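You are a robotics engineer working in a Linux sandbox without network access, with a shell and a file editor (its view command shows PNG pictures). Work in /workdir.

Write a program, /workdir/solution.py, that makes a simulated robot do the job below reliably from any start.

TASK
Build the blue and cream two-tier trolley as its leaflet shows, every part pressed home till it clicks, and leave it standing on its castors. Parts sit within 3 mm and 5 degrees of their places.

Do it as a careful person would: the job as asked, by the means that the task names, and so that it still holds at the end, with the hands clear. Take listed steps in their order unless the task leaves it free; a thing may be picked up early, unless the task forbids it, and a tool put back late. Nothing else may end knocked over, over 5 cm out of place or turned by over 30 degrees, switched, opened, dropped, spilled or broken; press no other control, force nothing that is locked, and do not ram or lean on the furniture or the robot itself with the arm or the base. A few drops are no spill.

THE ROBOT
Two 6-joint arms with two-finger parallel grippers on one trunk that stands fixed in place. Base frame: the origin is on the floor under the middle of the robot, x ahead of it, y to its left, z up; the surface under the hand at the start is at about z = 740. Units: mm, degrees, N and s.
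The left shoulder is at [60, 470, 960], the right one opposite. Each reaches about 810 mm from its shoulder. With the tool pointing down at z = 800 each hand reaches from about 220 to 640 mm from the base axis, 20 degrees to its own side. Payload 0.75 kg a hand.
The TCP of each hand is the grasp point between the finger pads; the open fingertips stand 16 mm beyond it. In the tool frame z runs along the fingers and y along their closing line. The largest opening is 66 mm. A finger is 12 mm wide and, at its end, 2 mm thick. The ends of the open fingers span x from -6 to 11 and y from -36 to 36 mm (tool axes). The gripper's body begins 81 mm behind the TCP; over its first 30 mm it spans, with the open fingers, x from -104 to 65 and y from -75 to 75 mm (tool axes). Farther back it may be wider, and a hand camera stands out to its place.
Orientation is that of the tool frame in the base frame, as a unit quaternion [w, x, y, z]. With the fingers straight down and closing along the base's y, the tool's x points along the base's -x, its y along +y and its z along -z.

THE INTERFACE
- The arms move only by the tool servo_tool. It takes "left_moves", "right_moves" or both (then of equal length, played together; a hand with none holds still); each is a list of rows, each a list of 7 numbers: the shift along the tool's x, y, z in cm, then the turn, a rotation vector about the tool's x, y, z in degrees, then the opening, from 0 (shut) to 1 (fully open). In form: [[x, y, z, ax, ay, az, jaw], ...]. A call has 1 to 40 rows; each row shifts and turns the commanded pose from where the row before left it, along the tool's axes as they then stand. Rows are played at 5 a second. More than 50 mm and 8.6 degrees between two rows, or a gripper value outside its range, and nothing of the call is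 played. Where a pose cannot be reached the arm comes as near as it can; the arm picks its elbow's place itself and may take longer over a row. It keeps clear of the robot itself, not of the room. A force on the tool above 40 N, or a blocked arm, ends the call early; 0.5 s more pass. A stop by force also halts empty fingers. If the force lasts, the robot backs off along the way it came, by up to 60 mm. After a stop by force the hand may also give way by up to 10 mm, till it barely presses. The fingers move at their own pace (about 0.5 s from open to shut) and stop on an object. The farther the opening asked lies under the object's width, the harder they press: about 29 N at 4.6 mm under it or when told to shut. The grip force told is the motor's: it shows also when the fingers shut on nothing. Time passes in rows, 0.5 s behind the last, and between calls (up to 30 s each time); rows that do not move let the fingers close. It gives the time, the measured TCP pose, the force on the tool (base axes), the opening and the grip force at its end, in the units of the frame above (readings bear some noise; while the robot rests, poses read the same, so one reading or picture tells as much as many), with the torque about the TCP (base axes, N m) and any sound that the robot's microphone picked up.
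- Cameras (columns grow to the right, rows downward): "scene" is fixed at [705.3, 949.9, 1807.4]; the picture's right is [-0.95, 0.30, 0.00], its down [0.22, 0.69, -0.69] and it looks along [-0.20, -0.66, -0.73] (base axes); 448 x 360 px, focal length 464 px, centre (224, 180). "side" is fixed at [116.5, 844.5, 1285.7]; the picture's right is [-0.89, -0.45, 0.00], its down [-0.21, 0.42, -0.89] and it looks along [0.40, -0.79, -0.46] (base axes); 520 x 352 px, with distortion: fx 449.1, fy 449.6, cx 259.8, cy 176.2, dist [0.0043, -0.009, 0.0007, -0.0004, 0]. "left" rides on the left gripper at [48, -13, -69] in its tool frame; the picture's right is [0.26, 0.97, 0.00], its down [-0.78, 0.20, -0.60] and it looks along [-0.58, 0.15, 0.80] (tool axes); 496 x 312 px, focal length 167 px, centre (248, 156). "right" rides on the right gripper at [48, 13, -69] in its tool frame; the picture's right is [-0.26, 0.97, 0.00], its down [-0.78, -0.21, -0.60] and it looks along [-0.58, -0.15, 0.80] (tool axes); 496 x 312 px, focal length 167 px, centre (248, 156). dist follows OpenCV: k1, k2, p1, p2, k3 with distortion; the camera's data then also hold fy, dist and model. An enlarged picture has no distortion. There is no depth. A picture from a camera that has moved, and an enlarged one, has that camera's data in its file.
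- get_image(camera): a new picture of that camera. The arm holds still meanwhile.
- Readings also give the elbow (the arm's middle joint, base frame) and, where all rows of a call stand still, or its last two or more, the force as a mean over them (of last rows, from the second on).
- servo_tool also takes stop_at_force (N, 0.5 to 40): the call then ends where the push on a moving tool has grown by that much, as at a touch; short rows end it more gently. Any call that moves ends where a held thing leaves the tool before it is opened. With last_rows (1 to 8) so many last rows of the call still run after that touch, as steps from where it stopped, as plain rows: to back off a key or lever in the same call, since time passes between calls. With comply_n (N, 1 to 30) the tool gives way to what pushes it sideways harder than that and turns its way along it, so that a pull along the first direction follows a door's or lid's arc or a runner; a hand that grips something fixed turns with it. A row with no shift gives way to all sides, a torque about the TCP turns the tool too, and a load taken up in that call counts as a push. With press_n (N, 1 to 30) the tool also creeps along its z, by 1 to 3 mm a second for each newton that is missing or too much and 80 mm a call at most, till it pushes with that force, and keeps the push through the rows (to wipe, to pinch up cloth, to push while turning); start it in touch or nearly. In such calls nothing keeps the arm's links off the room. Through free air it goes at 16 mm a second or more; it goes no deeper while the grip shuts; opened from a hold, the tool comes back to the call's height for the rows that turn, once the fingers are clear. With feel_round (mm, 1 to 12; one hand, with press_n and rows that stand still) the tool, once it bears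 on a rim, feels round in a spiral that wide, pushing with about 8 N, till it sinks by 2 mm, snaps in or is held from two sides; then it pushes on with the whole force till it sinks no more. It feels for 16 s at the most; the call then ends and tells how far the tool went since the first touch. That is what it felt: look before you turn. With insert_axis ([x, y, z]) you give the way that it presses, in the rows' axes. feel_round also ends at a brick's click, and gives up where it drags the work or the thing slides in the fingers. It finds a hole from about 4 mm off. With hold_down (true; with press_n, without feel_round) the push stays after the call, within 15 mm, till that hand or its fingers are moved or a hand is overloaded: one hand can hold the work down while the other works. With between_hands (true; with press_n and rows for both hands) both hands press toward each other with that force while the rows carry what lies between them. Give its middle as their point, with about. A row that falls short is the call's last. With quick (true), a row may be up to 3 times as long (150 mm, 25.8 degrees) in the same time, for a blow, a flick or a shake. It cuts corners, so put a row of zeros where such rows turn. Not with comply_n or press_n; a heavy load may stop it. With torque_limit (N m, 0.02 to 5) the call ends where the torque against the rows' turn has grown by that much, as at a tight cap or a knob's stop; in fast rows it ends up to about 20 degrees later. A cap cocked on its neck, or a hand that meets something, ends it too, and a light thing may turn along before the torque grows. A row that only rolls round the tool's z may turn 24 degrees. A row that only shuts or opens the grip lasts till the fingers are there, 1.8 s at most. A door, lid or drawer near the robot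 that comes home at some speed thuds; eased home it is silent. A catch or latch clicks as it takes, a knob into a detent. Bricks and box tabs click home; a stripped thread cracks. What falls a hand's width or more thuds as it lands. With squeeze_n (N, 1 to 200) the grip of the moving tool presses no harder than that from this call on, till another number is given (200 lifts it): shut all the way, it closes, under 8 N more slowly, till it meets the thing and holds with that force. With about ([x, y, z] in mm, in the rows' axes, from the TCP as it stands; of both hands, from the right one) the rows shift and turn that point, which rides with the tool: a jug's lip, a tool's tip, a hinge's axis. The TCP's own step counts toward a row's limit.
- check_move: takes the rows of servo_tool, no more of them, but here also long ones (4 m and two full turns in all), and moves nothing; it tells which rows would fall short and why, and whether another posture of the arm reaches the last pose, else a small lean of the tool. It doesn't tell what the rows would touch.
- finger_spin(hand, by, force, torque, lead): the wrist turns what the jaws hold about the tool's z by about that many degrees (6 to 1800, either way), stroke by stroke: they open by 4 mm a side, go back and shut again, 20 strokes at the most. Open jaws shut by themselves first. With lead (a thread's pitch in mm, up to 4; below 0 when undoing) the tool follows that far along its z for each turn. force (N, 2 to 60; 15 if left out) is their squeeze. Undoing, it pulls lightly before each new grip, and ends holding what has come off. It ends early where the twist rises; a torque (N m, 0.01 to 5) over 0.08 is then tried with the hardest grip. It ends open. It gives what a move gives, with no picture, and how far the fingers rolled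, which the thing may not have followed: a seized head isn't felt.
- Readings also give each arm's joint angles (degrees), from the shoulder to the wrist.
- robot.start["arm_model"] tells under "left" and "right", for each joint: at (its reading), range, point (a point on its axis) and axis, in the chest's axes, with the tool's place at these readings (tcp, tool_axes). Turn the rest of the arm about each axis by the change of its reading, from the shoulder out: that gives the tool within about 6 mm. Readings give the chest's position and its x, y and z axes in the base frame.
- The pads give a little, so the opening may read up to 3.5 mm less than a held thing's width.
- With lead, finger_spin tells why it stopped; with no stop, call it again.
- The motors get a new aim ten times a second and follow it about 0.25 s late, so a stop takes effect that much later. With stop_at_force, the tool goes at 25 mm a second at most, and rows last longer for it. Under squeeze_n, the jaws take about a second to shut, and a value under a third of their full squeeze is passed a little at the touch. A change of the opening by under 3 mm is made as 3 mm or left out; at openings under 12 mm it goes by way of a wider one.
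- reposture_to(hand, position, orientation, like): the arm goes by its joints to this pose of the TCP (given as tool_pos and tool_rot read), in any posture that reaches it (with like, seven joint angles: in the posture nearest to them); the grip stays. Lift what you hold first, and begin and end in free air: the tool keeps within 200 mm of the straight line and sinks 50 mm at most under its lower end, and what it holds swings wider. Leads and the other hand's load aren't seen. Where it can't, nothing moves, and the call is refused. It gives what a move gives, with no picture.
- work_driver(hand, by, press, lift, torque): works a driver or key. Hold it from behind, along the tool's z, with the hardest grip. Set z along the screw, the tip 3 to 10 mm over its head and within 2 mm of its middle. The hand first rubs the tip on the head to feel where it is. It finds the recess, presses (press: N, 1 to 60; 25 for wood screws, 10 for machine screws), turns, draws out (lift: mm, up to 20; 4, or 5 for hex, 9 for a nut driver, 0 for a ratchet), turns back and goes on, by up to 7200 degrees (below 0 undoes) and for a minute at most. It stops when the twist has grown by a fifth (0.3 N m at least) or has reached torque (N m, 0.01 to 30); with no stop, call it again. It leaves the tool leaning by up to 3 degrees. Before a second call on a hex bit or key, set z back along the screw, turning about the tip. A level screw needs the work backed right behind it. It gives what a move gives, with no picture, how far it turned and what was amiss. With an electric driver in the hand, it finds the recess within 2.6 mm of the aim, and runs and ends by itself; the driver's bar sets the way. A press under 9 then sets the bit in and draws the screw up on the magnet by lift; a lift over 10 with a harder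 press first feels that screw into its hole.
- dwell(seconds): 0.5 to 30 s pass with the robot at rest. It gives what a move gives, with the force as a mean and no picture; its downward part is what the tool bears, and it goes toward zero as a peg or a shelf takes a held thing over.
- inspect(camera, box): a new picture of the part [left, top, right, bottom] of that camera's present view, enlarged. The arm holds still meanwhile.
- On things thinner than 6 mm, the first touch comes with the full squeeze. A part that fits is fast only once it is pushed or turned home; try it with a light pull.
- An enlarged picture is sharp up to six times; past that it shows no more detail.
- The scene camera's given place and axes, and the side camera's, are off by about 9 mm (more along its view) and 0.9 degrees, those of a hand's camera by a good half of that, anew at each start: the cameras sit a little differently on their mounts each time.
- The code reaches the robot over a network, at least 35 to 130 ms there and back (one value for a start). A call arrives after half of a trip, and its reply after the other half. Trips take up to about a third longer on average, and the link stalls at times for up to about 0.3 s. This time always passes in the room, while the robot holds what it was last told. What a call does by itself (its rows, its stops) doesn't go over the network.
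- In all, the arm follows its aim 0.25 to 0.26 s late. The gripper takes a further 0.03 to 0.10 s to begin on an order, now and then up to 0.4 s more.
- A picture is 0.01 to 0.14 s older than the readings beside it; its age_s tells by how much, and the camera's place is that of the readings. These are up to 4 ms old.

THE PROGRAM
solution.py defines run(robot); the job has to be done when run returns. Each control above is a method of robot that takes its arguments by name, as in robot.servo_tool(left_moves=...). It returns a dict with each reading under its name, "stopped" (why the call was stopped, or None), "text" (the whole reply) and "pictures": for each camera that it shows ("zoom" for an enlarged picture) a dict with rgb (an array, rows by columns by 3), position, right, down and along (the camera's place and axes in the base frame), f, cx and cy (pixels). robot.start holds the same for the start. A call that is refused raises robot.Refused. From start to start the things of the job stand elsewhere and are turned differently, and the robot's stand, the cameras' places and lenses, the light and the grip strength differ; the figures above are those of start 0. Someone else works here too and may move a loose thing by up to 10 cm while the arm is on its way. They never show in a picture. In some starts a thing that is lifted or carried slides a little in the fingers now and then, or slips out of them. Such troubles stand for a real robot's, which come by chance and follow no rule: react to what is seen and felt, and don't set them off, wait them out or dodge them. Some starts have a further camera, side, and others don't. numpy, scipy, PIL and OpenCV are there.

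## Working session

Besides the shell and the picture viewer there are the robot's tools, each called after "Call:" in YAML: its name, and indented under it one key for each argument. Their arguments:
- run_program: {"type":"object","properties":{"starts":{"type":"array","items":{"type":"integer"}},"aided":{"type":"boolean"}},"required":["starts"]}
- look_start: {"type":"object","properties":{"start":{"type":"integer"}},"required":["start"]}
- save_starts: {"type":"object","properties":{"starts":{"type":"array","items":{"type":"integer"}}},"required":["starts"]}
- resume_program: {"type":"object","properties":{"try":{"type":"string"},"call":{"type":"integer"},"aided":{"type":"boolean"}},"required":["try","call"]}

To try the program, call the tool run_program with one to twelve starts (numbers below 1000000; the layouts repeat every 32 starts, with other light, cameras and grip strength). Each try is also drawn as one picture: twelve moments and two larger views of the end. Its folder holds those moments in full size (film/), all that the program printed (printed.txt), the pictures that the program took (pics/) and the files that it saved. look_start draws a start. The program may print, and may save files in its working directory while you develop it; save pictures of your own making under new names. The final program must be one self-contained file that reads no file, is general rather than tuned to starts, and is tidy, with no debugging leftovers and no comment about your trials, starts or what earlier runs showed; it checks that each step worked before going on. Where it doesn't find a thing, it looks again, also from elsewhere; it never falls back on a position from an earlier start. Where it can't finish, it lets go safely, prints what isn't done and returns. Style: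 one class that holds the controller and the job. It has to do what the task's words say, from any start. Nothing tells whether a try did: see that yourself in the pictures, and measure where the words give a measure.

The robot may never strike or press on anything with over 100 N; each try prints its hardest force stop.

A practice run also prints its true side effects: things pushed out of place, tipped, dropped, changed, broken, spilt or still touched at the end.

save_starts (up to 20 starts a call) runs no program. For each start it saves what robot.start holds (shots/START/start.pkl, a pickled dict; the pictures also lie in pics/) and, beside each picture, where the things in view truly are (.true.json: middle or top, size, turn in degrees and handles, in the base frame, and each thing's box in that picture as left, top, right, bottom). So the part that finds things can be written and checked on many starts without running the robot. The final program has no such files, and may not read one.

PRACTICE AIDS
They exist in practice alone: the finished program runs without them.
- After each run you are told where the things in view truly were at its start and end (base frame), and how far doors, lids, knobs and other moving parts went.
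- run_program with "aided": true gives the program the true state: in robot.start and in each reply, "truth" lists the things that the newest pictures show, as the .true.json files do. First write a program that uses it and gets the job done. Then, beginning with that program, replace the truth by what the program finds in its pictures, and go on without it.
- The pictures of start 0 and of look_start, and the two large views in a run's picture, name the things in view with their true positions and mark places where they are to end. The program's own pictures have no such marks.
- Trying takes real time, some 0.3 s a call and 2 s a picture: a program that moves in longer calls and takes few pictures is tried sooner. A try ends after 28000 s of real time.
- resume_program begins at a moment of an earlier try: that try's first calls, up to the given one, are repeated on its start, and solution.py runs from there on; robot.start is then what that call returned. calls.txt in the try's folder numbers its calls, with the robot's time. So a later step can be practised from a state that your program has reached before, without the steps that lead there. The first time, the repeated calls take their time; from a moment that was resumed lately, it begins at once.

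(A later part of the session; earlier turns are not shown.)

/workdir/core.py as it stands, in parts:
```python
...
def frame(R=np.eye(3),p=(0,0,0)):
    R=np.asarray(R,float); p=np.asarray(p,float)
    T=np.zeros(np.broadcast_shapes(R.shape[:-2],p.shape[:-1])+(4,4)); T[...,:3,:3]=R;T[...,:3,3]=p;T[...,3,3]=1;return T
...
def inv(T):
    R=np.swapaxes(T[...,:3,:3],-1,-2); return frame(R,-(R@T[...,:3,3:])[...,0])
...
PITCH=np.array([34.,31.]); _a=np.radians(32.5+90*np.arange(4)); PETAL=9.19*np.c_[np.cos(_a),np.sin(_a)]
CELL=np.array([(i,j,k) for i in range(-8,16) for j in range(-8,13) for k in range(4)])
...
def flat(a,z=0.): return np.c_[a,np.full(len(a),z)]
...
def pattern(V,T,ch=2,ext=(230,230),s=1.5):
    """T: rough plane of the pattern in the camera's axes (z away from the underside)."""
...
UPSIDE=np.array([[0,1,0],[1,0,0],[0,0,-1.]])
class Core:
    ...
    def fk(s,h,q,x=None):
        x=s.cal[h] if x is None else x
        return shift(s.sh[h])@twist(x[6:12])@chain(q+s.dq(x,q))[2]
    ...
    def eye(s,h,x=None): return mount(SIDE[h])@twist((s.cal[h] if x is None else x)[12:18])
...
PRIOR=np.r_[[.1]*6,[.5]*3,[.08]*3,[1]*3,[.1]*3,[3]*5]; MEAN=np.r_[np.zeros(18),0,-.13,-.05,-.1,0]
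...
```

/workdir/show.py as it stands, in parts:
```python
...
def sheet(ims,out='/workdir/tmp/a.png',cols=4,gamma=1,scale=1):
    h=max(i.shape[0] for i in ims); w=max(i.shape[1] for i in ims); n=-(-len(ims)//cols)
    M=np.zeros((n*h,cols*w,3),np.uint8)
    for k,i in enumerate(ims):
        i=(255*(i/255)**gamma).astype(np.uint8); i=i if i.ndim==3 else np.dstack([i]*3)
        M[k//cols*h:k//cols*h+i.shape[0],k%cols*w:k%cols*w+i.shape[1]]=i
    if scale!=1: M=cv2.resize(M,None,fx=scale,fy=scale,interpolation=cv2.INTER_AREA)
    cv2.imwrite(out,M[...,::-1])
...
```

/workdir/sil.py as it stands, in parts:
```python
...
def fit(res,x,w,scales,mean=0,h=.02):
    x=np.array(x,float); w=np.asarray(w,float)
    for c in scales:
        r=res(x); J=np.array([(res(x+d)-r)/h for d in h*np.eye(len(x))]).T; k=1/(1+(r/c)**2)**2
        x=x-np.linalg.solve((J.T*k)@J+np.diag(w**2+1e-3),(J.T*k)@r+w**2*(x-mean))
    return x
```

```bash
cd /workdir && cat solution.py && cat sil.py && cat show.py && cat truth.py && ls tmp runs
```

```text
import sys; sys.path.insert(0,'/workdir')
from core import *
def run(robot):
    s=Core2(robot)
    T=[t for t in robot.start['truth'] if t['name']=='blue trolley tray'][0]; c=np.array(T['centre'])
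    rng=np.random.default_rng(2)
    s.calibrate(c); h='left'; n=0
    while n<70:
        R=tool(rng.uniform(-180,180),rng.uniform(-25,25),rng.uniform(-25,25)) if n<15 else tool(rng.uniform(-75,-15),rng.uniform(35,100),0)@rot([0,0,rng.uniform(-150,150)])
        T=frame(R,c+[rng.uniform(-180,-20),rng.uniform(-20,250),rng.uniform(110,260)])
        q=s.best(h,T)
        if q is None or (n>=15 and n%2 and q[4]>0): continue
        V=Record(T=T@s.eye(h),f=167,c=np.array([248,156])); uv=project(V,app(s.tray,flat(LATTICE[punched(CELL[:,0],CELL[:,1])])))
        if ((np.abs(uv[:,0]-248)<240)&(uv[:,1]>5)&(uv[:,1]<130)).sum()<70 or (V.T[:3,3]-c)[2]<.45*np.linalg.norm(V.T[:3,3]-c): continue
        path=chain(np.linspace(s.joints(h),q,12))[2]; pts=app(path,[[0,0,16],[-105,0,-110],[60,0,-80],[0,75,-90],[0,-75,-90]])+s.sh[h]
        if pts[...,2].min()<830 or pts[...,0].max()>c[0]+70: continue
        try: s.go(h,q)
        except robot.Refused as e: print('refused',e); continue
        s.view(h,tag='more'); n+=1
    s.save()
from core import *
def ring(r,z,n=24,a0=0,a1=360):
    a=np.radians(np.linspace(a0,a1,n,endpoint=(a1-a0)<360)); return np.c_[r*np.cos(a),r*np.sin(a),np.full(n,z)]
def lathe(*prof,**kw): return np.vstack([ring(r,z,**kw) for r,z in prof])
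def hull(uv): return cv2.convexHull(uv.astype(np.float32),returnPoints=False)[:,0]
def sdist(u,poly):
    e=np.roll(poly,-1,0)-poly; n=np.c_[e[:,1],-e[:,0]]/(np.linalg.norm(e,axis=1)[:,None]+1e-9)
    return (u@n.T-(poly*n).sum(1)).max(1)
def union(u,V,T,parts):
    M=inv(V.T)@T; out=[]
    for P in parts:
        uv=pix(V,app(M,P)); out.append(sdist(u,uv[hull(uv)]))
    return np.min(out,0)
def contour(F,m,step=3):
    cs,_=cv2.findContours(m.astype(np.uint8),cv2.RETR_EXTERNAL,cv2.CHAIN_APPROX_NONE); c=np.vstack(cs)[::step,0]
    H,W=m.shape; c=c[(c[:,0]>2)&(c[:,0]<W-3)&(c[:,1]>2)&(c[:,1]<H-3)]
    gx,gy=cv2.Sobel(F,-1,1,0)/8,cv2.Sobel(F,-1,0,1)/8; g=np.c_[gx[c[:,1],c[:,0]],gy[c[:,1],c[:,0]]]; n=np.linalg.norm(g,axis=1)+1e-9
    return c+.5-g/n[:,None]*np.clip(F[c[:,1],c[:,0]]/n,-1,1.5)[:,None]
def draw(V,T,parts,u=None,g=.7):
    im=(255*(V.rgb/255)**g).astype(np.uint8).copy()
    for P in parts:
        uv=project(V,app(T,P)); cv2.polylines(im,[np.round((uv[hull(uv)]-.5)*16).astype(np.int32)],True,(255,255,0),1,cv2.LINE_AA,4)
    if u is not None:
        for a in u: im[int(a[1]),int(a[0])]=(255,0,0)
    return im
def sdist(u,poly):
    e=np.roll(poly,-1,0)-poly; L=np.hypot(*e.T); k=L>.05; n=np.c_[e[k,1],-e[k,0]]/L[k,None]
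    return (u@n.T-(poly[k]*n).sum(1)).max(1)
def fit(res,x,w,scales,mean=0,h=.02):
    x=np.array(x,float); w=np.asarray(w,float)
    for c in scales:
        r=res(x); J=np.array([(res(x+d)-r)/h for d in h*np.eye(len(x))]).T; k=1/(1+(r/c)**2)**2
        x=x-np.linalg.solve((J.T*k)@J+np.diag(w**2+1e-3),(J.T*k)@r+w**2*(x-mean))
    return x
import sys,pickle,glob,numpy as np,cv2
def last(): return sorted(glob.glob('/workdir/runs/*'))[-1]
def sheet(ims,out='/workdir/tmp/a.png',cols=4,gamma=1,scale=1):
    h=max(i.shape[0] for i in ims); w=max(i.shape[1] for i in ims); n=-(-len(ims)//cols)
    M=np.zeros((n*h,cols*w,3),np.uint8)
    for k,i in enumerate(ims):
        i=(255*(i/255)**gamma).astype(np.uint8); i=i if i.ndim==3 else np.dstack([i]*3)
        M[k//cols*h:k//cols*h+i.shape[0],k%cols*w:k%cols*w+i.shape[1]]=i
    if scale!=1: M=cv2.resize(M,None,fx=scale,fy=scale,interpolation=cv2.INTER_AREA)
    cv2.imwrite(out,M[...,::-1])
if __name__=='__main__':
    L=pickle.load(open((last() if sys.argv[1]=='-' else sys.argv[1])+'/log.pkl','rb'))['log']
    sheet([V.rgb for V in L if V.tag in sys.argv[3:]],sys.argv[2],gamma=.7)
import json,glob,pickle
for s in range(20):
    th={}
    for f in glob.glob(f'shots/{s}/pics/*.true.json'):
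        for t in json.load(open(f))['things']:
            th[(t['name'],tuple(t['centre']))]=t
    d=pickle.load(open(f'shots/{s}/start.pkl','rb'))
    print('---',s,list(d['pictures']),d['pictures']['scene']['position'],d['pictures']['scene']['f'],d['pictures']['scene']['rgb'].shape,d['pictures']['left']['f'],d['chest position'],d['left_tool_pos'], d['pictures'].get('side',{}).get('position'))
    by={}
    for (n,c),t in th.items():
        if 'yaw' in t: by.setdefault(n,[]).append((*map(int,c),int(t['yaw']),t['tilt']))
    for n in sorted(by): print('  ',n,by[n] if 'tube' not in n else sorted(by[n])[::3])
runs:
002_start0
003_start0
004_start0
004_start14
004_start8
005_start0
005_start1
005_start14
006_start0
007_start0
007_start3

tmp:
a.png
b.png
c.png
cal.pkl
cal.py
calx.pkl
fit.py
fit2.py
fit3.py
fitfing.py
fitparts.py
v1.py
v2.py
v3.py
v4.py
v5.py
v6.py
v7.py
```

View /workdir/start0/pics/000_scene.png

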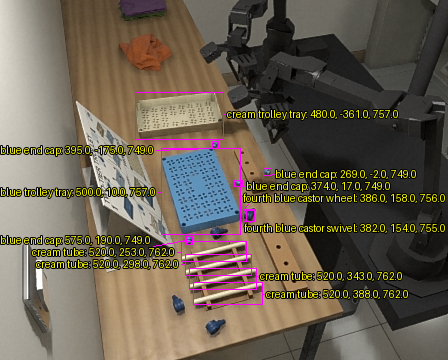

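```bash
cd /workdir && python3 truth.py | cut -c1-260 | head -150; cat shots/0/pics/000_scene.true.json | head -c 3000; ls shots/0/pics runs/005_start0 runs/005_start0/pics | head -80
```

```text
--- 0 ['scene', 'right', 'left', 'side'] [ 705.3  949.9 1807.4] 464.3 (360, 448, 3) 166.9 [-0.2, -0.1, 960.1] [330.6, 125.3, 1032.7] [ 116.5  844.5 1285.7]
   blue castor [(653, 357, 749, -80, 59), (557, 454, 749, -161, 59), (470, 187, 749, -168, 59), (366, 138, 749, -135, 59)]
   blue end cap [(575, 190, 749, 80, 90), (374, 17, 749, -43, 90), (395, -175, 749, 48, 90), (269, -2, 749, 119, 90)]
   blue trolley tray [(500, 10, 757, -90, 180)]
   cream trolley tray [(480, -361, 757, -6, 0)]
   cream tube [(520, 253, 762, -90, 90), (520, 388, 762, -90, 90)]
--- 1 ['scene', 'right', 'left', 'side'] [ -63.   985.5 1672.2] 494.5 (360, 448, 3) 166.9 [0.1, 0.1, 960.0] [361.8, 209.2, 1050.3] [ 275.   941.5 1124.9]
   blue castor [(392, 41, 748, 101, 91), (374, 124, 749, 84, 59), (413, 280, 749, -38, 59), (421, 445, 749, 81, 59)]
   blue end cap [(286, 284, 749, -118, 90), (383, 221, 749, 78, 90), (374, -39, 749, -48, 90), (592, 247, 749, 62, 90)]
   blue trolley tray [(500, 60, 757, -90, 180)]
   cream trolley tray [(454, -360, 757, -89, 0)]
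   cream tube [(607, 317, 762, -92, 90), (612, 452, 762, -92, 90)]
--- 2 ['scene', 'right', 'left', 'side'] [-314.4 -895.2 1755.5] 494.5 (360, 448, 3) 166.9 [0.2, 0.1, 959.9] [357.2, 216.9, 1037.8] [ 150.7  980.  1184.4]
   blue castor [(659, 472, 749, 128, 59), (419, 214, 749, 41, 59), (318, 160, 749, 44, 59), (392, 473, 749, 176, 59)]
   blue end cap [(375, 56, 749, -160, 90), (378, 169, 749, 113, 90), (364, 107, 749, -67, 90), (333, -199, 749, 106, 90)]
   blue trolley tray [(500, 10, 757, -90, 180)]
   cap strip [(320, -30, 747, -90, 0)]
   cream trolley tray [(564, -389, 757, 14, 0)]
   cream tube [(554, 276, 762, -95, 90), (564, 411, 762, -95, 90)]
--- 3 ['scene', 'right', 'left', 'side'] [  83.   935.3 1250.3] 464.3 (360, 448, 3) 166.9 [-0.0, 0.0, 960.1] [376.4, 244.7, 1002.8] [  259.4 -1021.4  1183.8]
   blue castor [(330, 157, 749, 35, 59), (295, 193, 752, -2, 90), (287, 371, 749, 89, 59), (415, 481, 749, 25, 59)]
   blue end cap [(383, 127, 749, -136, 90), (275, -146, 749, -50, 90), (528, -169, 749, 97, 90), (377, -55, 749, -151, 90)]
   blue trolley tray [(500, 60, 757, -90, 180)]
   cream trolley tray [(515, -365, 757, 76, 0)]
   cream tube [(573, 341, 762, -101, 90), (600, 473, 762, -101, 90)]
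--- 4 ['scene', 'right', 'left', 'side'] [  35.9 1143.  1645.4] 494.5 (360, 448, 3) 166.9 [-0.1, -0.1, 959.9] [321.6, 148.0, 1017.4] [ 251.1 1025.  1078.5]
   blue castor [(390, 528, 749, 162, 59), (522, 520, 749, -163, 59), (374, 175, 749, -168, 59), (667, 135, 749, 180, 59)]
   blue end cap [(656, 239, 749, -97, 90), (469, -156, 749, -70, 90), (390, -142, 749, -101, 90), (422, 7, 749, -105, 90)]
   blue trolley tray [(550, 60, 757, -90, 180)]
   cap strip [(370, 20, 747, -90, 0)]
   cream trolley tray [(503, -370, 757, -112, 0)]
   cream tube [(565, 437, 762, -82, 90), (583, 303, 762, -82, 90)]
--- 5 ['scene', 'right', 'left', 'side'] [  56.4 -884.6 1240.7] 475.1 (360, 448, 3) 166.9 [-0.2, 0.0, 959.8] [327.4, 135.0, 999.8] [  48.3  807.1 1240.8]
   blue castor [(468, 376, 749, 6, 59), (619, 106, 750, 3, 17), (535, 433, 749, -127, 59), (386, 61, 749, -163, 1)]
   blue end cap [(278, -295, 749, -137, 90), (300, 60, 749, -95, 90), (595, -219, 749, -17, 90), (360, 108, 749, 81, 90)]
   blue trolley tray [(500, -40, 757, -90, 180)]
   cream trolley tray [(403, -370, 757, -92, 0)]
   cream tube [(512, 322, 762, -87, 90), (520, 187, 762, -87, 90)]
--- 6 ['scene', 'right', 'left', 'side'] [ 107.3  377.  1662. ] 427.4 (360, 448, 3) 166.9 [-0.1, 0.1, 960.0] [376.7, 180.5, 994.2] [ 167.3  766.7 1144.2]
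   blue castor [(433, 271, 749, 172, 59), (286, 65, 749, -44, 59), (600, 85, 750, 75, 13), (357, 45, 752, 169, 90)]
   blue end cap [(378, -78, 749, -105, 90), (379, -192, 749, -20, 90), (424, 149, 749, -13, 90), (415, -276, 749, 36, 90)]
   blue trolley tray [(500, -90, 757, -90, 180)]
   castor block [(345, 220, 751, -90, 0)]
   cream trolley tray [(488, -425, 757, -170, 0)]
   cream tube [(574, 320, 762, -86, 90), (584, 185, 762, -86, 90)]
--- 7 ['scene', 'right', 'left', 'side'] [ 185.2 -800.  1417.9] 454.4 (360, 448, 3) 166.9 [0.1, -0.1, 959.9] [302.6, 184.4, 1093.2] [ -44.8  810.1 1297.1]
   blue castor [(389, 64, 752, -25, 90), (296, 246, 748, 111, 91), (281, 326, 749, -95, 59), (419, 375, 749, 28, 59)]
   blue end cap [(277, -267, 749, 34, 90), (380, -37, 749, -10, 90), (308, -176, 749, 167, 90), (304, 162, 749, 53, 90)]
   blue trolley tray [(500, 10, 757, -90, 180)]
   cap strip [(320, -30, 747, -90, 0)]
   cream trolley tray [(488, -308, 757, -4, 0)]
   cream tube [(593, 418, 762, -82, 90), (612, 284, 762, -82, 90)]
--- 8 ['scene', 'right', 'left', 'side'] [ 711.7   85.1 1863.6] 419.9 (360, 448, 3) 166.9 [0.2, -0.2, 959.9] [413.0, 252.3, 1021.4] [ -64.5  829.7 1281.9]
   blue castor [(397, 380, 750, -6, 15), (510, 255, 749, -99, 59), (436, 257, 749, 38, 59), (634, 518, 749, 20, 59)]
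   blue end cap [(383, 215, 749, 94, 90), (398, -121, 749, 159, 90), (378, 16, 749, 29, 90), (376, 157, 749, -129, 90)]
   blue trolley tray [(500, 60, 757, -90, 180)]
   cap strip [(320, 20, 747, -90, 0)]
   cream trolley tray [(447, -290, 757, 14, 0)]
   cream tube [(517, 324, 762, -90, 90), (518, 459, 762, -90, 90)]
--- 9 ['scene', 'right', 'left', 'side'] [ 398.3  551.5 1658.8] 324.1 (360, 448, 3) 166.9 [0.1, -0.2, 960.0] [341.4, 92.6, 1020.8] [-147.3 -898.3 1329. ]
   blue castor [(423, 152, 752, -27, 90), (635, 343, 749, 137, 59), (368, 21, 749, -15, 59), (421, 334, 749, -162, 59)]
   blue end cap [(367, -73, 749, -96, 90), (429, 94, 749, 103, 90), (564, -275, 749, -3, 90), (398, -264, 749, 1, 90)]
   blue trolley tray [(500, -90, 757, -90, 180)]
   cream trolley tray [(476, -508, 757, 101, 0)]
   cream tube [(619, 270, 762, -89, 90), (621, 135, 762, -89, 90)]
--- 10 ['scene', 'right', 'left', 'side'] [ -50.6  839.4 1946.3] 445.2 (360, 448, 3) 166.9 [-0.0, 0.0, 960.0] [266.4, 113.3, 1071.0] [ 124.4  982.4 1180.6]
   blue castor [(284, 517, 749, 55, 59), (482, 262, 749, -11, 59), (370, 173, 749, 35, 59), (418, 461, 749, 39, 59)]
   blue end cap [(380, 128, 749, -70, 90), (428, 330, 749, -125, 90), (427, -133, 749, -94, 90), (315, 214, 749, -81, 90)]
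   blue trolley tray [(500, 60, 757, -90, 180)]
   cap strip [(320, 20, 747, -90, 0)]
   cream trolley tray [(514, -365, 757, -168, 0)]
   cream tube [(572, 337, 762, -106, 90), (609, 467, 762, -106, 90)]
--- 11 ['scene', 'right', 'left', 'side'] [ 221.2  794.4 1420.5] 384.1 (360, 448, 3) 166.9 [-0.1, 0.1, 960.1] [344.3, 238.0, 1072.4] [ 528.9 1267.  1187.8]
   blue castor [(427, 326, 752, -64, 90), (357, 431, 749, -135, 59), (419, 424, 749, -180, 59), (416, 179, 749, -106, 59)]
   blue end cap [(373, -99, 749, 39, 90), (535, 137, 749, 21, 90), (411, 285, 749, -64, 90), (337, 84, 749, 150, 90)]
   blue trolley tray [(500, -40, 757, -90, 180)]
   cap strip [(320, -80, 747, -90, 0)]
   castor block [(345, 270, 751, -90, 0)]
   cream trolley tray [(466, -429, 757, 4, 0)]
   cream tube [(544, 349, 762, -68, 90), (594, 223, 762, -68, 90)]
--- 12 ['scene', 'right', 'left', 'side'] [ 156.4  687.1 1545.3] 384.1 (360, 448, 3) 166.9 [-0.0, 0.2, 960.0] [333.7, 116.8, 1010.3] [ 215.4 -930.8 1295.1]
   blue castor [(407, 214, 749, 164, 7), (360, 92, 749, 138, 59), (547, 431, 749, -125, 59), (401, 136, 752, 94, 90)]
   blue end cap [(337, 125, 749, -29, 90), (381, -75, 749, 80, 90), (498, -265, 749, -106, 90), (426, -253, 749, -173, 90)]
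   blue trolley tray [(501, -40, 757, -90, 180)]
   cream trolley tray [(457, -409, 757, -170, 0)]
   cream tube [(520, 203, 762, -90, 90), (520, 338, 762, -90, 90)]
--- 13 ['scene', 'right', 'left', 'side'] [ 148.3  753.3 1530.9] 387.5 (360, 448, 3) 166.9 [0.0, -0.1, 960.1] [266.9, 112.7, 1068.6] [  71.4 -825.7 1321.4]
   blue castor [(496, 458, 749, 63, 59), (334, -38, 752, 37, 90), (335, 145, 749, -123, 59), (374, 290, 749, -78, 59)]
   blue end cap [(343, -119, 749, 108, 90), (329, -165, 749, 62, 90), (560, -166, 749, 4, 90), (486, 197, 749, 51, 90)]
   blue trolley tray [(450, 10, 757, -90, 180)]
   cream trolley tray [(420, -331, 757, 7, 0)]
   cream tube [(516, 397, 762, -82, 90), (535, 263, 762, -82, 90)]
--- 14 ['scene', 'right', 'left', 'side'] [ 511.7  -65.2 1878.9] 420.4 (360, 448, 3) 166.9 [-0.1, 0.1, 960.0] [337.9, 102.0, 999.2] [  -8.9 -886.9 1201.9]
   blue castor [(412, 168, 749, 172, 59), (422, 372, 749, 156, 59), (390, 280, 749, -86, 59), (290, 287, 749, 112, 59)]
   blue end cap [(371, 25, 749, 90, 90), (384, -60, 749, 179, 90), (307, -248, 749, 90, 90), (301, -350, 749, 41, 90)]
   blue trolley tray [(500, -40, 757, -90, 180)]
   cream trolley tray [(475, -372, 757, -84, 0)]
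   cream tube [(516, 218, 762, -122, 90), (587, 332, 762, -122, 90)]
--- 15 ['scene', 'right', 'left', 'side'] [ 322.5   23.2 1960.1] 371.4 (360, 448, 3) 166.9 [-0.0, -0.1, 959.8] [348.7, 230.5, 1005.8] [ 108.1  909.8 1231. ]
   blue castor [(334, 109, 749, -169, 59), (409, 203, 752, 125, 90), (325, 465, 749, 161, 59), (439, 283, 749, -132, 59)]
   blue end cap [(285, 306, 749, 145, 90), (510, -198, 749, -94, 90), (332, 165, 749, 56, 90), (265, -99, 749, 49, 90)]
   blue trolley tray [(500, 10, 757, -90, 180)]
   cream trolley tray [(465, -398, 757, 80, 0)]
   cream tube [(534, 399, 762, -67, 90), (586, 274, 762, -67, 90)]
--- 16 ['scene', 'right', 'left', 'side'] [ 117.3  832.6 1387.2] 400.9 (360, 448, 3) 166.9 [-0.1, -0.0, 960.1] [377.2, 177.7, 994.2] [ 291.6 -850.7 1263.8]
   blue castor [(320, 159, 749, -39, 59), (508, 252, 752, 138, 90), (622, 275, 749, -70, 59), (424, 243, 749, 46, 59)]
   blue end cap [(380, 138, 749, 90, 90), (277, 287, 749, 177, 90), (552, -119, 749, 77, 90), (338, 199, 749, 84, 90)]
   blue trolley tray [(500, 60, 757, -90, 180)]
   cream trolley tray [(419, -331, 757, 2, 0)]
   cream tube [(512, 482, 762, -80, 90), (536, 349, 762, -80, 90)]
--- 17 ['scene', 'right', 'left', 'side'] [ -44.5  927.7 1864.7] 473.3 (360, 448, 3) 166.9 [-0.0, -0.1, 960.0] [359.5, 213.9, 1009.6] [ -31.8  891.  1232. ]
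   blue castor [(351, 521, 749, -162, 59), (668, 475, 749, 40, 59), (398, 218, 752, -122, 90), (418, 517, 749, -121, 59)]
   blue end cap [(318, 271, 749, -116, 90), (428, 126, 749, -44, 90), (374, -148, 749, 157, 90), (394, 132, 749, -82, 90)]
   blue trolley tray [(550, 60, 757, -90, 180)]
   cream trolley tray [(642, -313, 757, 66, 0)]
   cream tube [(545, 435, 762, -84, 90), (561, 301, 762, -83, 90)]
--- 18 ['scene', 'right', 'left', 'side'] [ 166.2 -240.  1858.2] 446.8 (360, 448, 3) 166.9 [-0.1, -0.1, 960.2] [374.5, 299.1, 1054.4] [ 100.4  954.9 1134.7]
   blue castor [(627, 411, 749, -84, 59), (337, 532, 749, -133, 59), (457, 246, 749, -18, 59), (467, 507, 749, 45, 59)]
   blue end cap [(374, 177, 749, -126, 90), (382, 106, 749, -176, 90), (309, 167, 749, -100, 90), (377, -45, 749, 179, 90)]
   blue trolley tray [(500, 60, 757, -90, 180)]
   cap strip [(320, 20, 747, -90, 0)]
   cream trolley tray [(412, -321, 757, 78, 0)]
   cream tube [(496, 439, 762, -89, 90), (499, 304, 762, -89, 90)]
--- 19 ['scene', 'right', 'left', 'side'] [ 699.6  869.2 1861.5] 494.5 (360, 448, 3) 166.9 [0.1, 0.2, 960.1] [350.5, 32.6, 966.2] [ 184.   845.9 1186.4]
   blue castor [(395, -42, 749, -108, 59), (520, 63, 749, -127, 59), (331, -16, 749, -46, 59), (349, 330, 749, -142, 59)]
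   blue end cap [(424, -214, 749, -1, 90), (432, -123, 749, -47, 90), (377, -341, 749, -82, 90), (664, -98, 749, 8, 90)]
   blue trolley tray [(550, -140, 757, -90, 180)]
   cream trolley tray [(595, -519, 757, -164, 0)]
   cream tube [(549, 276, 762, -70, 90), (595, 149, 762, -70, 90)]
{"time_s": 0.0, "things": [{"name": "blue trolley tray", "centre": [500.0, 10.0, 757.0], "size": [298.0, 177.0, 34.0], "yaw": -90.0, "tilt": 180, "foot_top_z": [740.0, 774.0], "box": [161, 148, 240, 234]}, {"name": "blue castor", "centre": [653.0, 357.0, 749.0], "size": [16.0, 16.0, 18.0], "yaw": -80.0, "tilt": 59, "foot_top_z": [738.0, 761.0]}, {"name": "blue castor", "centre": [557.0, 454.0, 749.0], "size": [16.0, 16.0, 18.0], "yaw": -161.0, "tilt": 59, "foot_top_z": [738.0, 761.0]}, {"name": "blue castor", "centre": [470.0, 187.0, 749.0], "size": [16.0, 16.0, 18.0], "yaw": -168.0, "tilt": 59, "foot_top_z": [738.0, 761.0]}, {"name": "blue castor", "centre": [366.0, 138.0, 749.0], "size": [16.0, 16.0, 18.0], "yaw": -135.0, "tilt": 59, "foot_top_z": [738.0, 761.0]}, {"name": "cream tube", "centre": [520.0, 388.0, 762.0], "size": [12.0, 12.0, 180.0], "yaw": -90.0, "tilt": 90, "foot_top_z": [755.0, 769.0], "box": [193, 282, 262, 304]}, {"name": "cream tube", "centre": [520.0, 343.0, 762.0], "size": [12.0, 12.0, 180.0], "yaw": -90.0, "tilt": 90, "foot_top_z": [755.0, 769.0], "box": [189, 268, 256, 289]}, {"name": "cream tube", "centre": [520.0, 298.0, 762.0], "size": [12.0, 12.0, 180.0], "yaw": -90.0, "tilt": 90, "foot_top_z": [755.0, 769.0], "box": [185, 254, 251, 275]}, {"name": "cream tube", "centre": [520.0, 253.0, 762.0], "size": [12.0, 12.0, 180.0], "yaw": -90.0, "tilt": 90, "foot_top_z": [755.0, 769.0], "box": [181, 241, 246, 261]}, {"name": "cream trolley tray", "centre": [480.0, -361.0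, 757.0], "size": [298.0, 177.0, 34.0], "yaw": -6.0, "tilt": 0, "foot_top_z": [740.0, 774.0], "box": [135, 92, 223, 139]}, {"name": "blue end cap", "centre": [575.0, 190.0, 749.0], "size": [18.0, 18.0, 22.0], "yaw": 80.0, "tilt": 90, "foot_top_z": [740.0, 758.0], "box": [186, 236, 192, 244]}, {"name": "blue end cap", "centre": [374.0, 17.0, 749.0], "size": [18.0, 18.0, 22.0], "yaw": -43.0, "tilt": 90, "foot_top_z": [740.0, 758.0], "box": [234, 180, 242, 186]}, {"name": "blue end cap", "centre": [395.0, -175.0, 749.0], "size": [18.0, 18.0, 22.0], "yaw": 48.0, "tilt": 90, "foot_top_z": [740.0, 758.0], "box": [212, 141, 218, 148]}, {"name": "blue end cap", "centre": [269.0, -2.0, 749.0], "size": [18.0, 18.0, 22.0], "yaw": 119.0, "tilt": 90, "foot_top_z": [740.0, 758.0], "box": [263, 168, 271, 175]}, {"name": "fourth blue castor swivel", "centre": [382.0, 154.0, 755.0], "moves": "turns", "axis": [0.6, 0.61, 0.52], "pivot": [370.0, 142.0, 752.0], "now": 0.3, "shut_open": [0.0, 360.0], "box": [246, 209, 254, 221]}, {"name": "fourth blue castor wheel", "centre": [386.0, 158.0, 756.0], "moves": "turns", "axis": [0.71, -0.7, 0.0], "pivot": [386.0, 158.0, 756.0], "now": -2.8, "shut_open": [0.0, 360.0], "box": [243, 210, 254, 221]}]}runs/005_start0:
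calls.txt
film
film.png
log.pkl
pics
printed.txt
solution.py

runs/005_start0/pics:
000_left.json
000_left.png
000_right.json
000_right.png
000_scene.json
000_scene.png
000_side.json
000_side.png
008_left.json
008_left.png
010_zoom.json
010_zoom.png
012_zoom.json
012_zoom.png
015_zoom.json
015_zoom.png
017_zoom.json
017_zoom.png
019_zoom.json
019_zoom.png
023_left.json
023_left.png
026_left.json
026_left.png
030_left.json
030_left.png
033_left.json
033_left.png
037_left.json
037_left.png
040_left.json
040_left.png
044_left.json
044_left.png
047_left.json
047_left.png
051_left.json
051_left.png
054_left.json
054_left.png
058_left.json
058_left.png
061_left.json
061_left.png
065_left.json
065_left.png
068_left.json
068_left.png
072_left.json
072_left.png
075_left.json
075_left.png
078_left.json
078_left.png
082_left.json
082_left.png
085_left.json
085_left.png
089_left.json
089_left.png
092_left.json
092_left.png
095_left.json
095_left.png
099_left.json
099_left.png
102_left.json
102_left.png
106_left.json
106_left.png
```

```bash
cd /workdir && python3 -c "
import pickle,collections
from show import *
for r in ['005_start0','005_start1','006_start0']:
    L=pickle.load(open(f'runs/{r}/log.pkl','rb'))['log']
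    print(r,collections.Counter(V.tag for V in L))
L=pickle.load(open('runs/005_start0/log.pkl','rb'))['log']
sheet([V.rgb for V in L if V.tag not in('cal',)][:20],'tmp/a.png',gamma=.7)
"; ls runs/002_start0/pics | head -50; cat tmp/fit3.py
```

```text
005_start0 Counter({'cal': 52, 'fing': 10})
005_start1 Counter({'cal': 52, 'fing': 10})
006_start0 Counter({'cal': 20, 'castor': 7, 'hole': 7, 'tube': 7, 'cap': 5, 'grip': 4, 'gripz': 4})
000_left.json
000_left.png
000_right.json
000_right.png
000_scene.json
000_scene.png
000_side.json
000_side.png
001_zoom.json
001_zoom.png
002_zoom.json
002_zoom.png
003_zoom.json
003_zoom.png
004_zoom.json
004_zoom.png
005_zoom.json
005_zoom.png
006_zoom.json
006_zoom.png
007_zoom.json
007_zoom.png
008_zoom.json
008_zoom.png
009_zoom.json
009_zoom.png
010_zoom.json
010_zoom.png
011_zoom.json
011_zoom.png
import sys,pickle,time; sys.path.insert(0,'.')
from sil import *
class R0: start={}
s=Core(R0); h='left'
for run in sys.argv[1:]:
    D=pickle.load(open(run+'/log.pkl','rb')); s.cal=D['cal']
    t=[t for t in D['start']['truth'] if t['name']=='blue trolley tray'][0]; W=frame(UPSIDE,[t['centre'][0],t['centre'][1],774])
    S=[]; mv=[m for m in D['moves'] if m['h']==h]
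    for V in D['log']:
        if V.cam==h:
            f=pattern(V,inv(s.fk(h,V.q)@s.eye(h))@W)
            m=min(mv,key=lambda m:np.abs(m['q2']-V.q).sum())
            if f and f.n>40 and f.margin>1.: S.append((V.q,W@inv(f.T),np.sign(m['q2']-m['q0']),f))
    Q,C,Dr=(np.array([a[i] for a in S]) for i in range(3)); G=gravity(Q); tip=inv(mount(1))
    R=chain(Q)[2][:,:3,:3]; G6=R[:,2,1]; G5=(np.cross(R[:,:,0],-Z)*(axis_turn(2,Q[:,0])@axis_turn(1,Q[:,1]+Q[:,2])@axis_turn(2,Q[:,3]))[:,:,1]).sum(1)
    r=np.radians(Q)
    def err(x,terms):
        dq=np.zeros_like(Q); k=23; Cs=C; e=s.eye(h,x[:23])
        for t in terms:
            if t=='back': dq+=x[k:k+6]*np.tanh(np.c_[0*G6,G[:,1:5],.1*G6]/.05); k+=6
            if t=='dir': dq+=x[k:k+6]*Dr; k+=6
            if t=='gain': dq+=x[k:k+6]*(r-r.mean(0)); k+=6
            if t=='ecc': dq+=x[k:k+6]*np.sin(r)+x[k+6:k+12]*np.cos(r); k+=12
            if t=='com': dq[:,5]+=x[k]*G6; dq[:,4]+=x[k+1]*G5; k+=2
            if t=='scale': Cs=C.copy(); Cs[:,:3,3]=W[:3,3]+(C[:,:3,3]-W[:3,3])*(1+x[k]/100); k+=1
        Cm=s.fk(h,Q+dq,x[:23])@e
        return np.c_[(Cm@tip-Cs@tip)[:,:3,3],4*rvec(Cm[:,:3,:3]@np.swapaxes(C[:,:3,:3],1,2))]
    N=dict(back=6,dir=6,gain=6,ecc=12,com=2,scale=1)
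    E=err(s.cal[h],[]); print(run,len(S),'10 views:',np.sqrt((E**2).mean(0)),np.abs(E).max(0))
    for terms in([],['back'],['dir'],['gain'],['ecc'],['com'],['scale'],['back','dir','gain','com','scale']):
        n=sum(N[t] for t in terms); x=fit(lambda x:err(x,terms).ravel(),np.r_[s.cal[h],np.zeros(n)],np.r_[PRIOR[:18],[.5]*(5+n)],[2]*5); E=err(x,terms)
        print(terms,np.sqrt((E**2).mean(0)),np.abs(E).max().round(2),x[18:22],x[23:])
```

View /workdir/tmp/a.png

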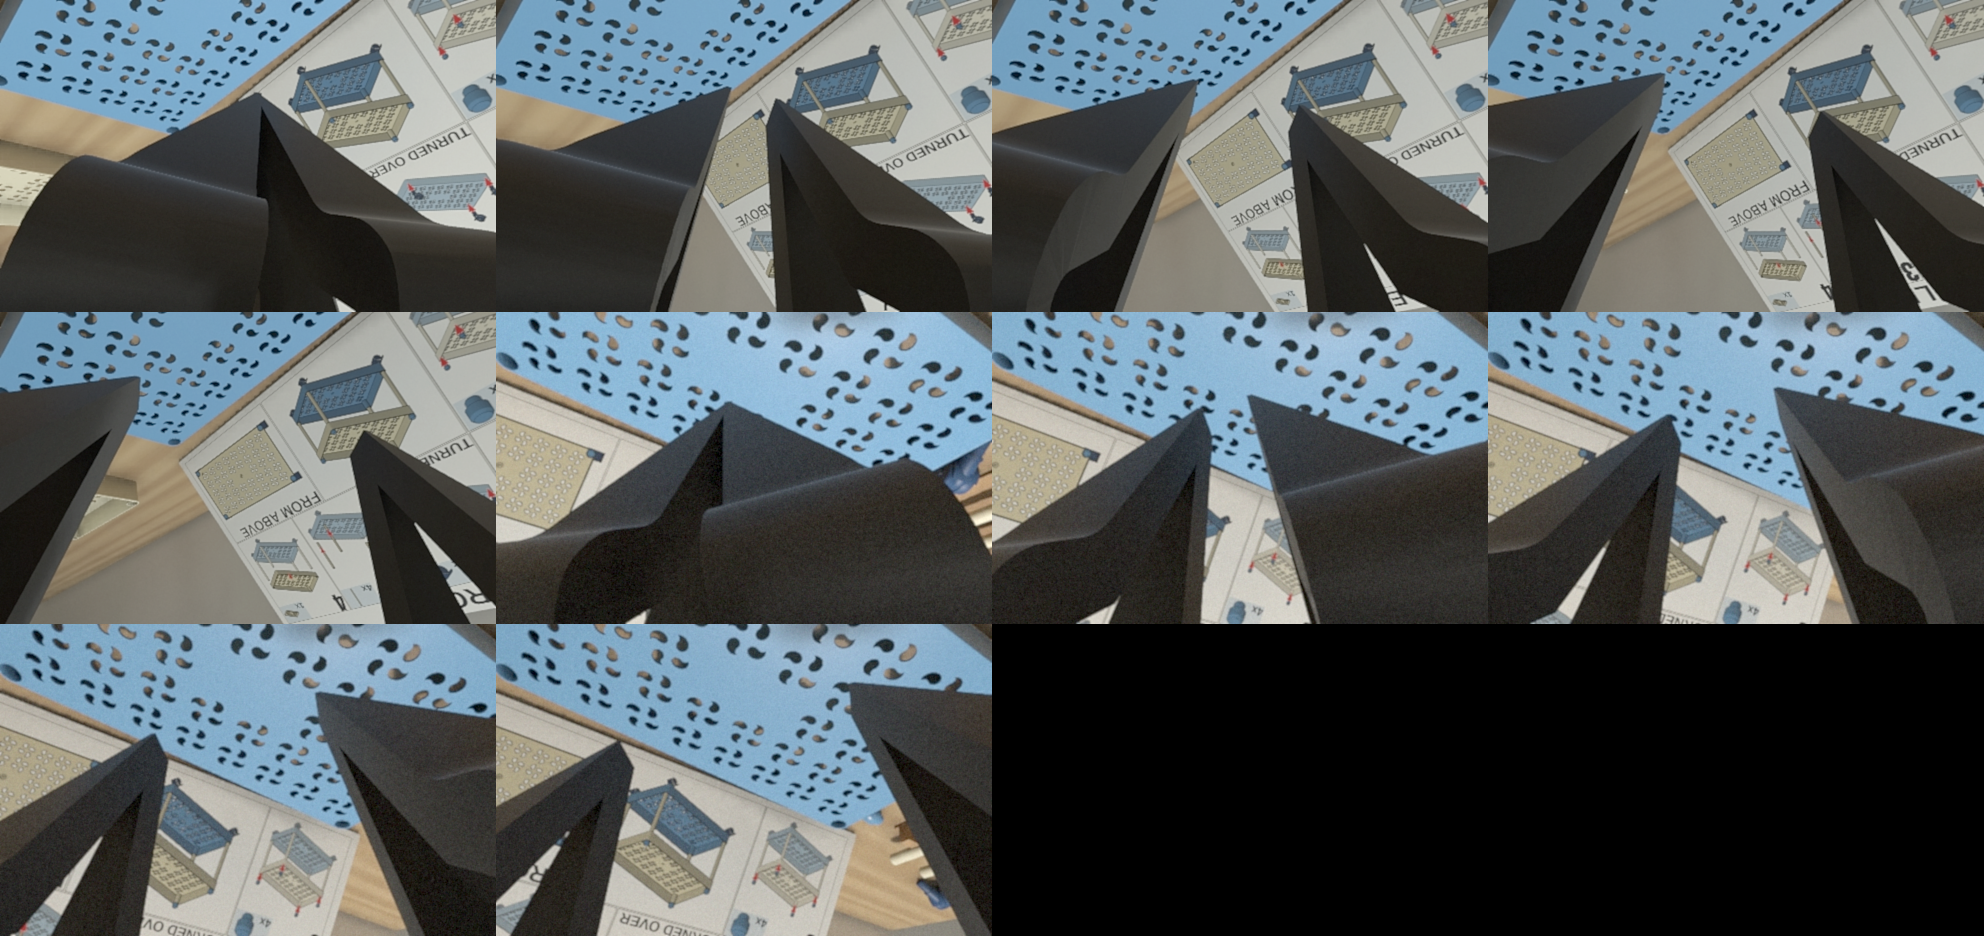

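```bash
cd /workdir && python3 -c "
import pickle,collections
from show import *
L=pickle.load(open('runs/006_start0/log.pkl','rb'))['log']
g=lambda t,n:[V.rgb for V in L if V.tag==t][:n]
sheet(g('castor',4)+g('hole',4)+g('tube',2)+g('cap',2)+g('grip',4),'tmp/a.png',gamma=.7)
"; cat tmp/fitparts.py
```

```text
import sys,pickle; sys.path.insert(0,'.')
from sil import *; from show import sheet
D=pickle.load(open('runs/006_start0/log.pkl','rb'))
def castor(p):
    rs,ch,z1,z2,rc,rn,ox,oz,rw,hw,cw,rh,hh,a0,a1=p
    W=frame(np.c_[X,Z,-Y],[ox,0,oz])
    return [lathe((rs-ch,0),(rs,ch*1.5),(rs,z1)),lathe((rc,z1),(rc,z2)),lathe((rn,z2),(rn,oz-4)),app(W,lathe((rw-cw,-hw),(rw,cw-hw),(rw,hw-cw),(rw-cw,hw),n=36)),app(W,lathe((rh,-hh),(rh,hh),n=14,a0=a0,a1=a1))]
def cap(p):
    rs,ch,z1,rh,z2,rt,z3=p
    return [lathe((rs-ch,0),(rs,1.5*ch),(rs,z1)),lathe((rh,z1),(rh,z2),(rt,z3))]
ims=[]
for tag,f,p0,T0 in(('castor',castor,[6.1,1,15,18,7.8,7,8,36,14,12,1,16,11.5,-175,-10],frame(rot([0,0,45])@rot([0,59,0]),[361,133,744.5])),('cap',cap,[6.1,1,9,9,18,7,22],frame(rot([0,0,47])@rot([0,90,0]),[366.5,9,749]))):
    Vs=[V for V in D['log'] if V.tag==tag]; U=[]
    for V in Vs:
        r=cv2.GaussianBlur(V.rgb.astype(np.float32),(0,0),.8); F=r[...,2]-.72*r[...,0]-2
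        m=F>0; c=contour(F,m); U.append(c)
    if tag=='cap':
        T0=min((frame(rot([0,0,a])@rot([0,90,0]),[374,17,749])@shift([0,0,-11]) for a in range(0,360,15)),key=lambda T:sum(np.minimum(np.abs(union(u,V,T,f(p0))),15).sum() for u,V in zip(U,Vs)))
    p0=np.array(p0,float); n=len(p0); x=np.zeros(6+n+2*len(Vs))
    def res(x):
        T=T0@twist(x[:6]); M=f(p0+x[6:6+n]); o=x[6+n:].reshape(-1,2)
        return np.concatenate([union(u+d,V,T,M) for u,V,d in zip(Uk,Vs,o)])
    for tol,ws,wo in((40,100,100),(20,100,3),(10,10,2),(5,5,2),(3,2,2),(2,2,2)):
        T=T0@twist(x[:6]); Uk=[u[np.abs(union(u+d,V,T,f(p0+x[6:6+n])))<tol] for u,V,d in zip(U,Vs,x[6+n:].reshape(-1,2))]
        x=fit(res,x,np.r_[[.1]*6,ws*np.where(np.abs(p0)>38,.05,1),[wo]*(2*len(Vs))],[tol/2]*4)
    o=Record(fun=res(x))
    T=T0@twist(x[:6]); print(tag,p0+x[6:6+n],T[:3,3],T[:3,2],np.std(o.fun),x[6+n:])
    ims+=[draw(V,T,f(p0+x[6:6+n]),u) for V,u in zip(Vs,Uk)]
sheet(ims,scale=.8)
```

View /workdir/tmp/a.png

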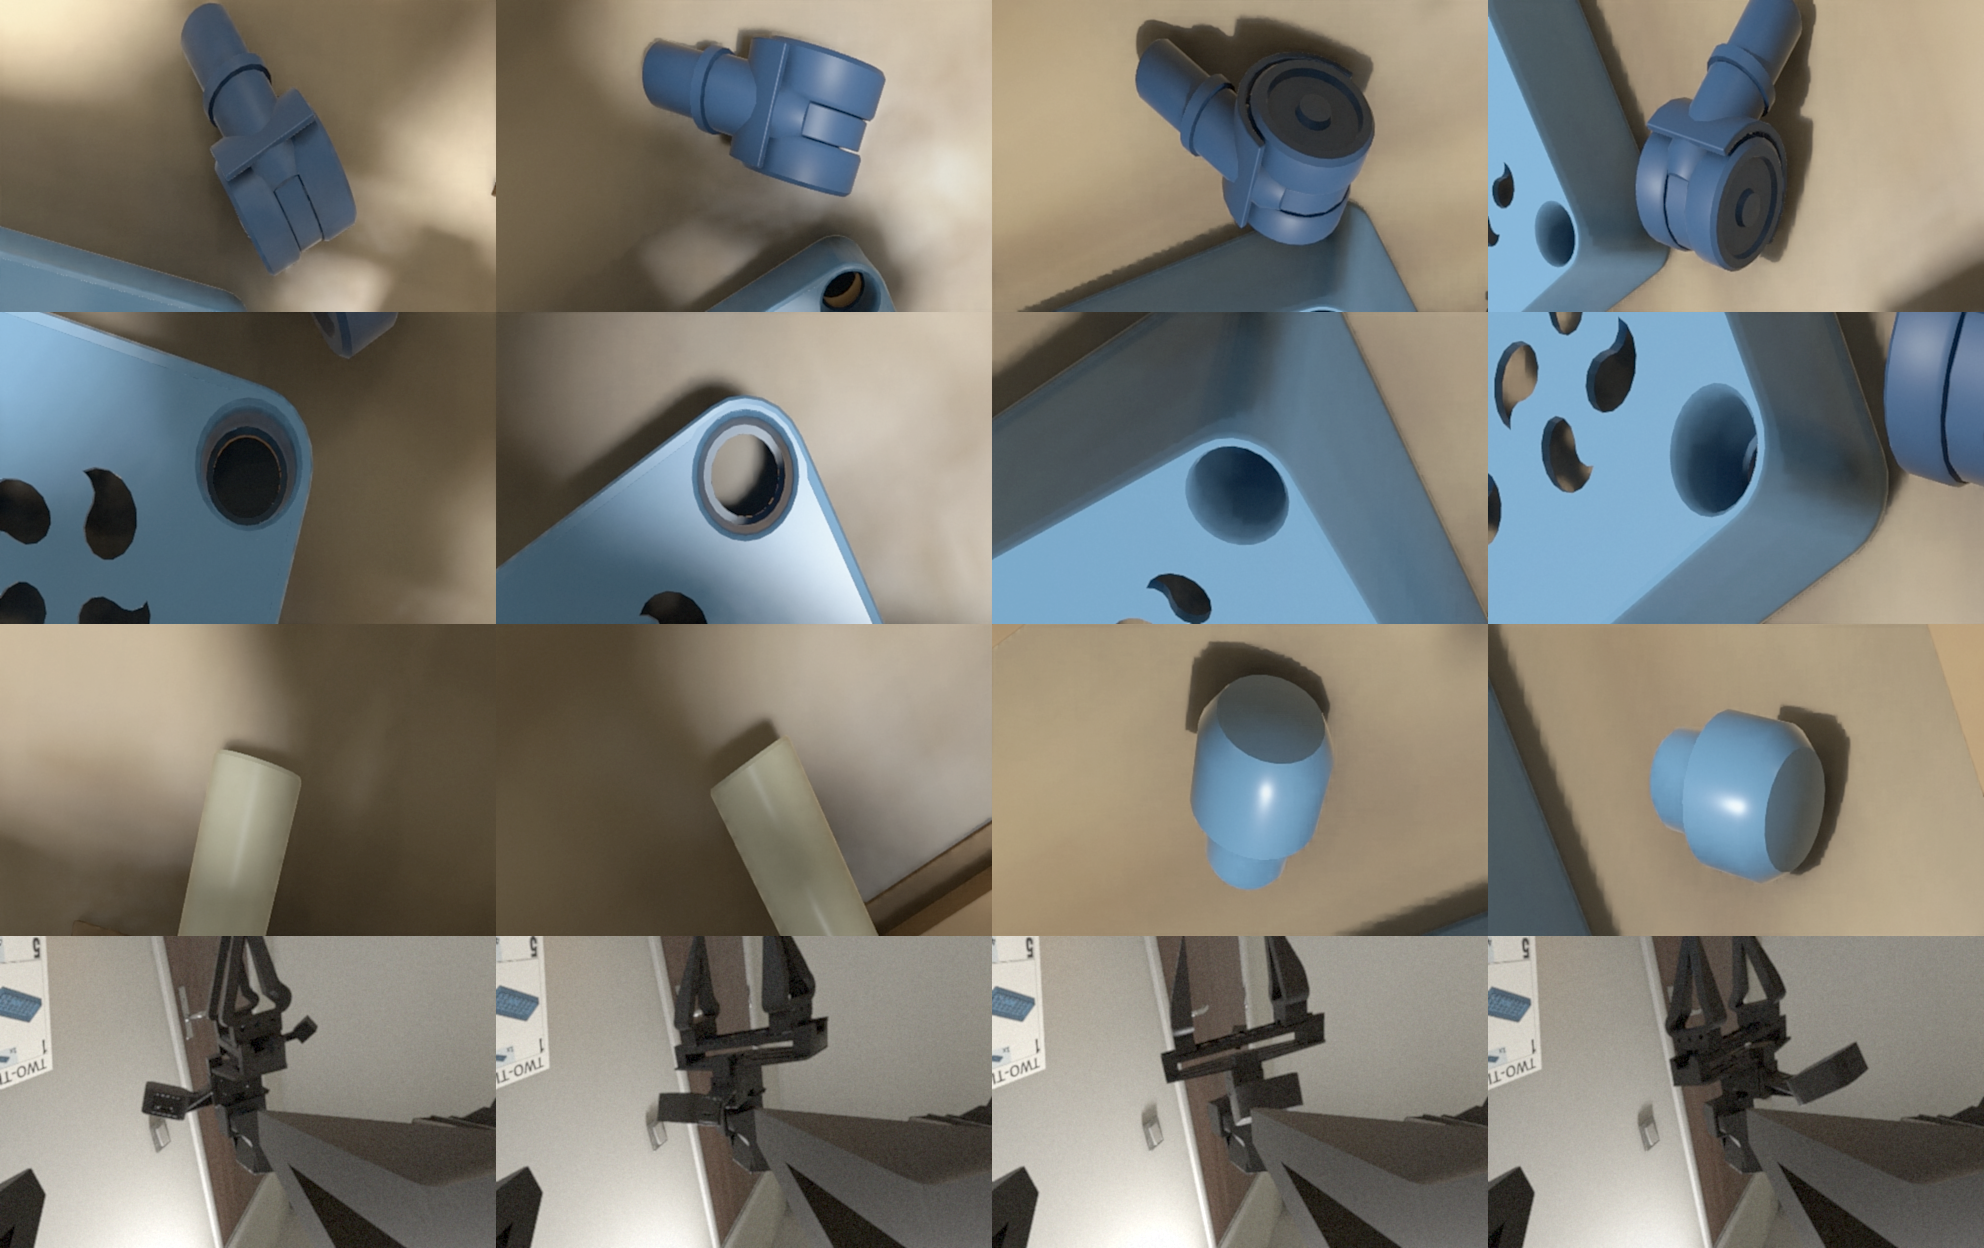

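```bash
cd /workdir && cat > tmp/ba.py <<'E'
import sys,pickle,time; sys.path.insert(0,'.')
from sil import *
class R0: start={}
s=Core(R0)
for run in sys.argv[1:]:
  D=pickle.load(open(run+'/log.pkl','rb')); s.cal=D['cal']
  t=[t for t in D['start']['truth'] if t['name']=='blue trolley tray'][0]; W=frame(UPSIDE,[t['centre'][0],t['centre'][1],774])
  for h in ['left']:
    S=[]
    for V in D['log']:
        if V.cam==h and V.tag in('cal','more'):
            f=pattern(V,inv(s.fk(h,V.q)@s.eye(h))@W)
            if f and f.n>40 and f.margin>1.5: S.append((V,f))
    Q=np.array([V.q for V,f in S]); idx=np.concatenate([[i]*len(f.P) for i,(V,f) in enumerate(S)]); P=np.vstack([f.P for V,f in S]); uv=np.vstack([f.uv for V,f in S])
    j=TREE.query(P)[1]; C=CELL[j]; V=S[0][0]
    def res(x):
        M=inv(s.fk(h,Q,x[:23])@s.eye(h,x[:23]))@W
        a=np.radians(32.5+x[26]+90*C[:,2]); Pm=flat((C[:,:2]-[3.5,2])*(PITCH+x[23:25])+(9.19+x[25])*np.c_[np.cos(a),np.sin(a)],0)
        Pc=(M[idx,:3,:3]@Pm[...,None])[...,0]+M[idx,:3,3]
        return (V.c+x[28:30]+(V.f+x[27])*Pc[:,:2]/Pc[:,2:]-uv).ravel()
    for wf in (1000,.1):
        x=fit(res,np.r_[s.cal[h],np.zeros(7)],np.r_[PRIOR[:18],[.5]*5,[.01]*4,[wf]*3],[2,1,1,.5,.5,.5])
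        print(run,h,len(S),'rms px',np.median(np.abs(res(x)))*1.48,'pitch',(PITCH+x[23:25]).round(3).tolist(),x[25:],'\n  ',x[:23])
E
python3 tmp/ba.py runs/007_start0 runs/007_start3 runs/005_start1
```

```text
runs/007_start0 left 80 rms px 0.3295922658693473 pitch [33.85, 30.826] [-0.04  0.22  0.    0.    0.  ] 
   [ -0.73   0.34  -0.43   2.5   -3.06   2.81  -0.13   0.01  -0.03 -12.15  -1.16  -0.06   0.2    0.01   0.06  -0.44  -0.35  -2.04  -0.02   0.01  -0.08  -0.01   0.  ]
runs/007_start0 left 80 rms px 0.33226803902798907 pitch [33.847, 30.82] [-0.04  0.22  0.15  0.07  0.19] 
   [ -0.74   0.41  -0.45   2.5   -3.06   2.81  -0.17  -0.01  -0.03 -12.16  -1.1   -0.06   0.17   0.01   0.07  -0.4   -0.21  -2.26  -0.02   0.01  -0.05   0.01   0.  ]
runs/007_start3 left 80 rms px 0.2351321052139238 pitch [33.851, 30.822] [-0.03 -0.02 -0.    0.   -0.  ] 
   [-0.62  0.31 -0.44  2.27 -2.04  0.27 -0.02  0.11 -0.02 -9.02 -1.67  0.3   0.31 -0.18 -0.12 -2.54 -2.1   0.02 -0.02 -0.01  0.05 -0.03  0.  ]
runs/007_start3 left 80 rms px 0.23357061245323024 pitch [33.851, 30.823] [-0.03 -0.03 -0.08  0.09 -0.13] 
   [-0.62  0.32 -0.44  2.27 -2.04  0.27 -0.03  0.12 -0.02 -9.01 -1.68  0.34  0.33 -0.17 -0.11 -2.48 -2.19  0.19 -0.02 -0.01  0.06 -0.03  0.  ]
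runs/005_start1 left 26 rms px 0.1291189645285658 pitch [33.818, 30.813] [-0.04 -0.08 -0.   -0.   -0.  ] 
   [-0.11  0.48  0.07  0.33  0.73 -1.53  0.01 -0.32 -0.01  3.63 -0.17  1.57  0.03 -0.04 -0.06  2.35  0.32  2.08 -0.01  0.03  0.02 -0.04  0.  ]
runs/005_start1 left 26 rms px 0.12889041766234527 pitch [33.826, 30.82] [-0.03 -0.08 -0.18 -0.02 -0.13] 
   [-0.11  0.43  0.1   0.33  0.73 -1.53  0.03 -0.29 -0.01  3.68 -0.22  1.62  0.05 -0.04 -0.06  2.34  0.24  2.35 -0.01  0.03  0.02 -0.04  0.  ]
```

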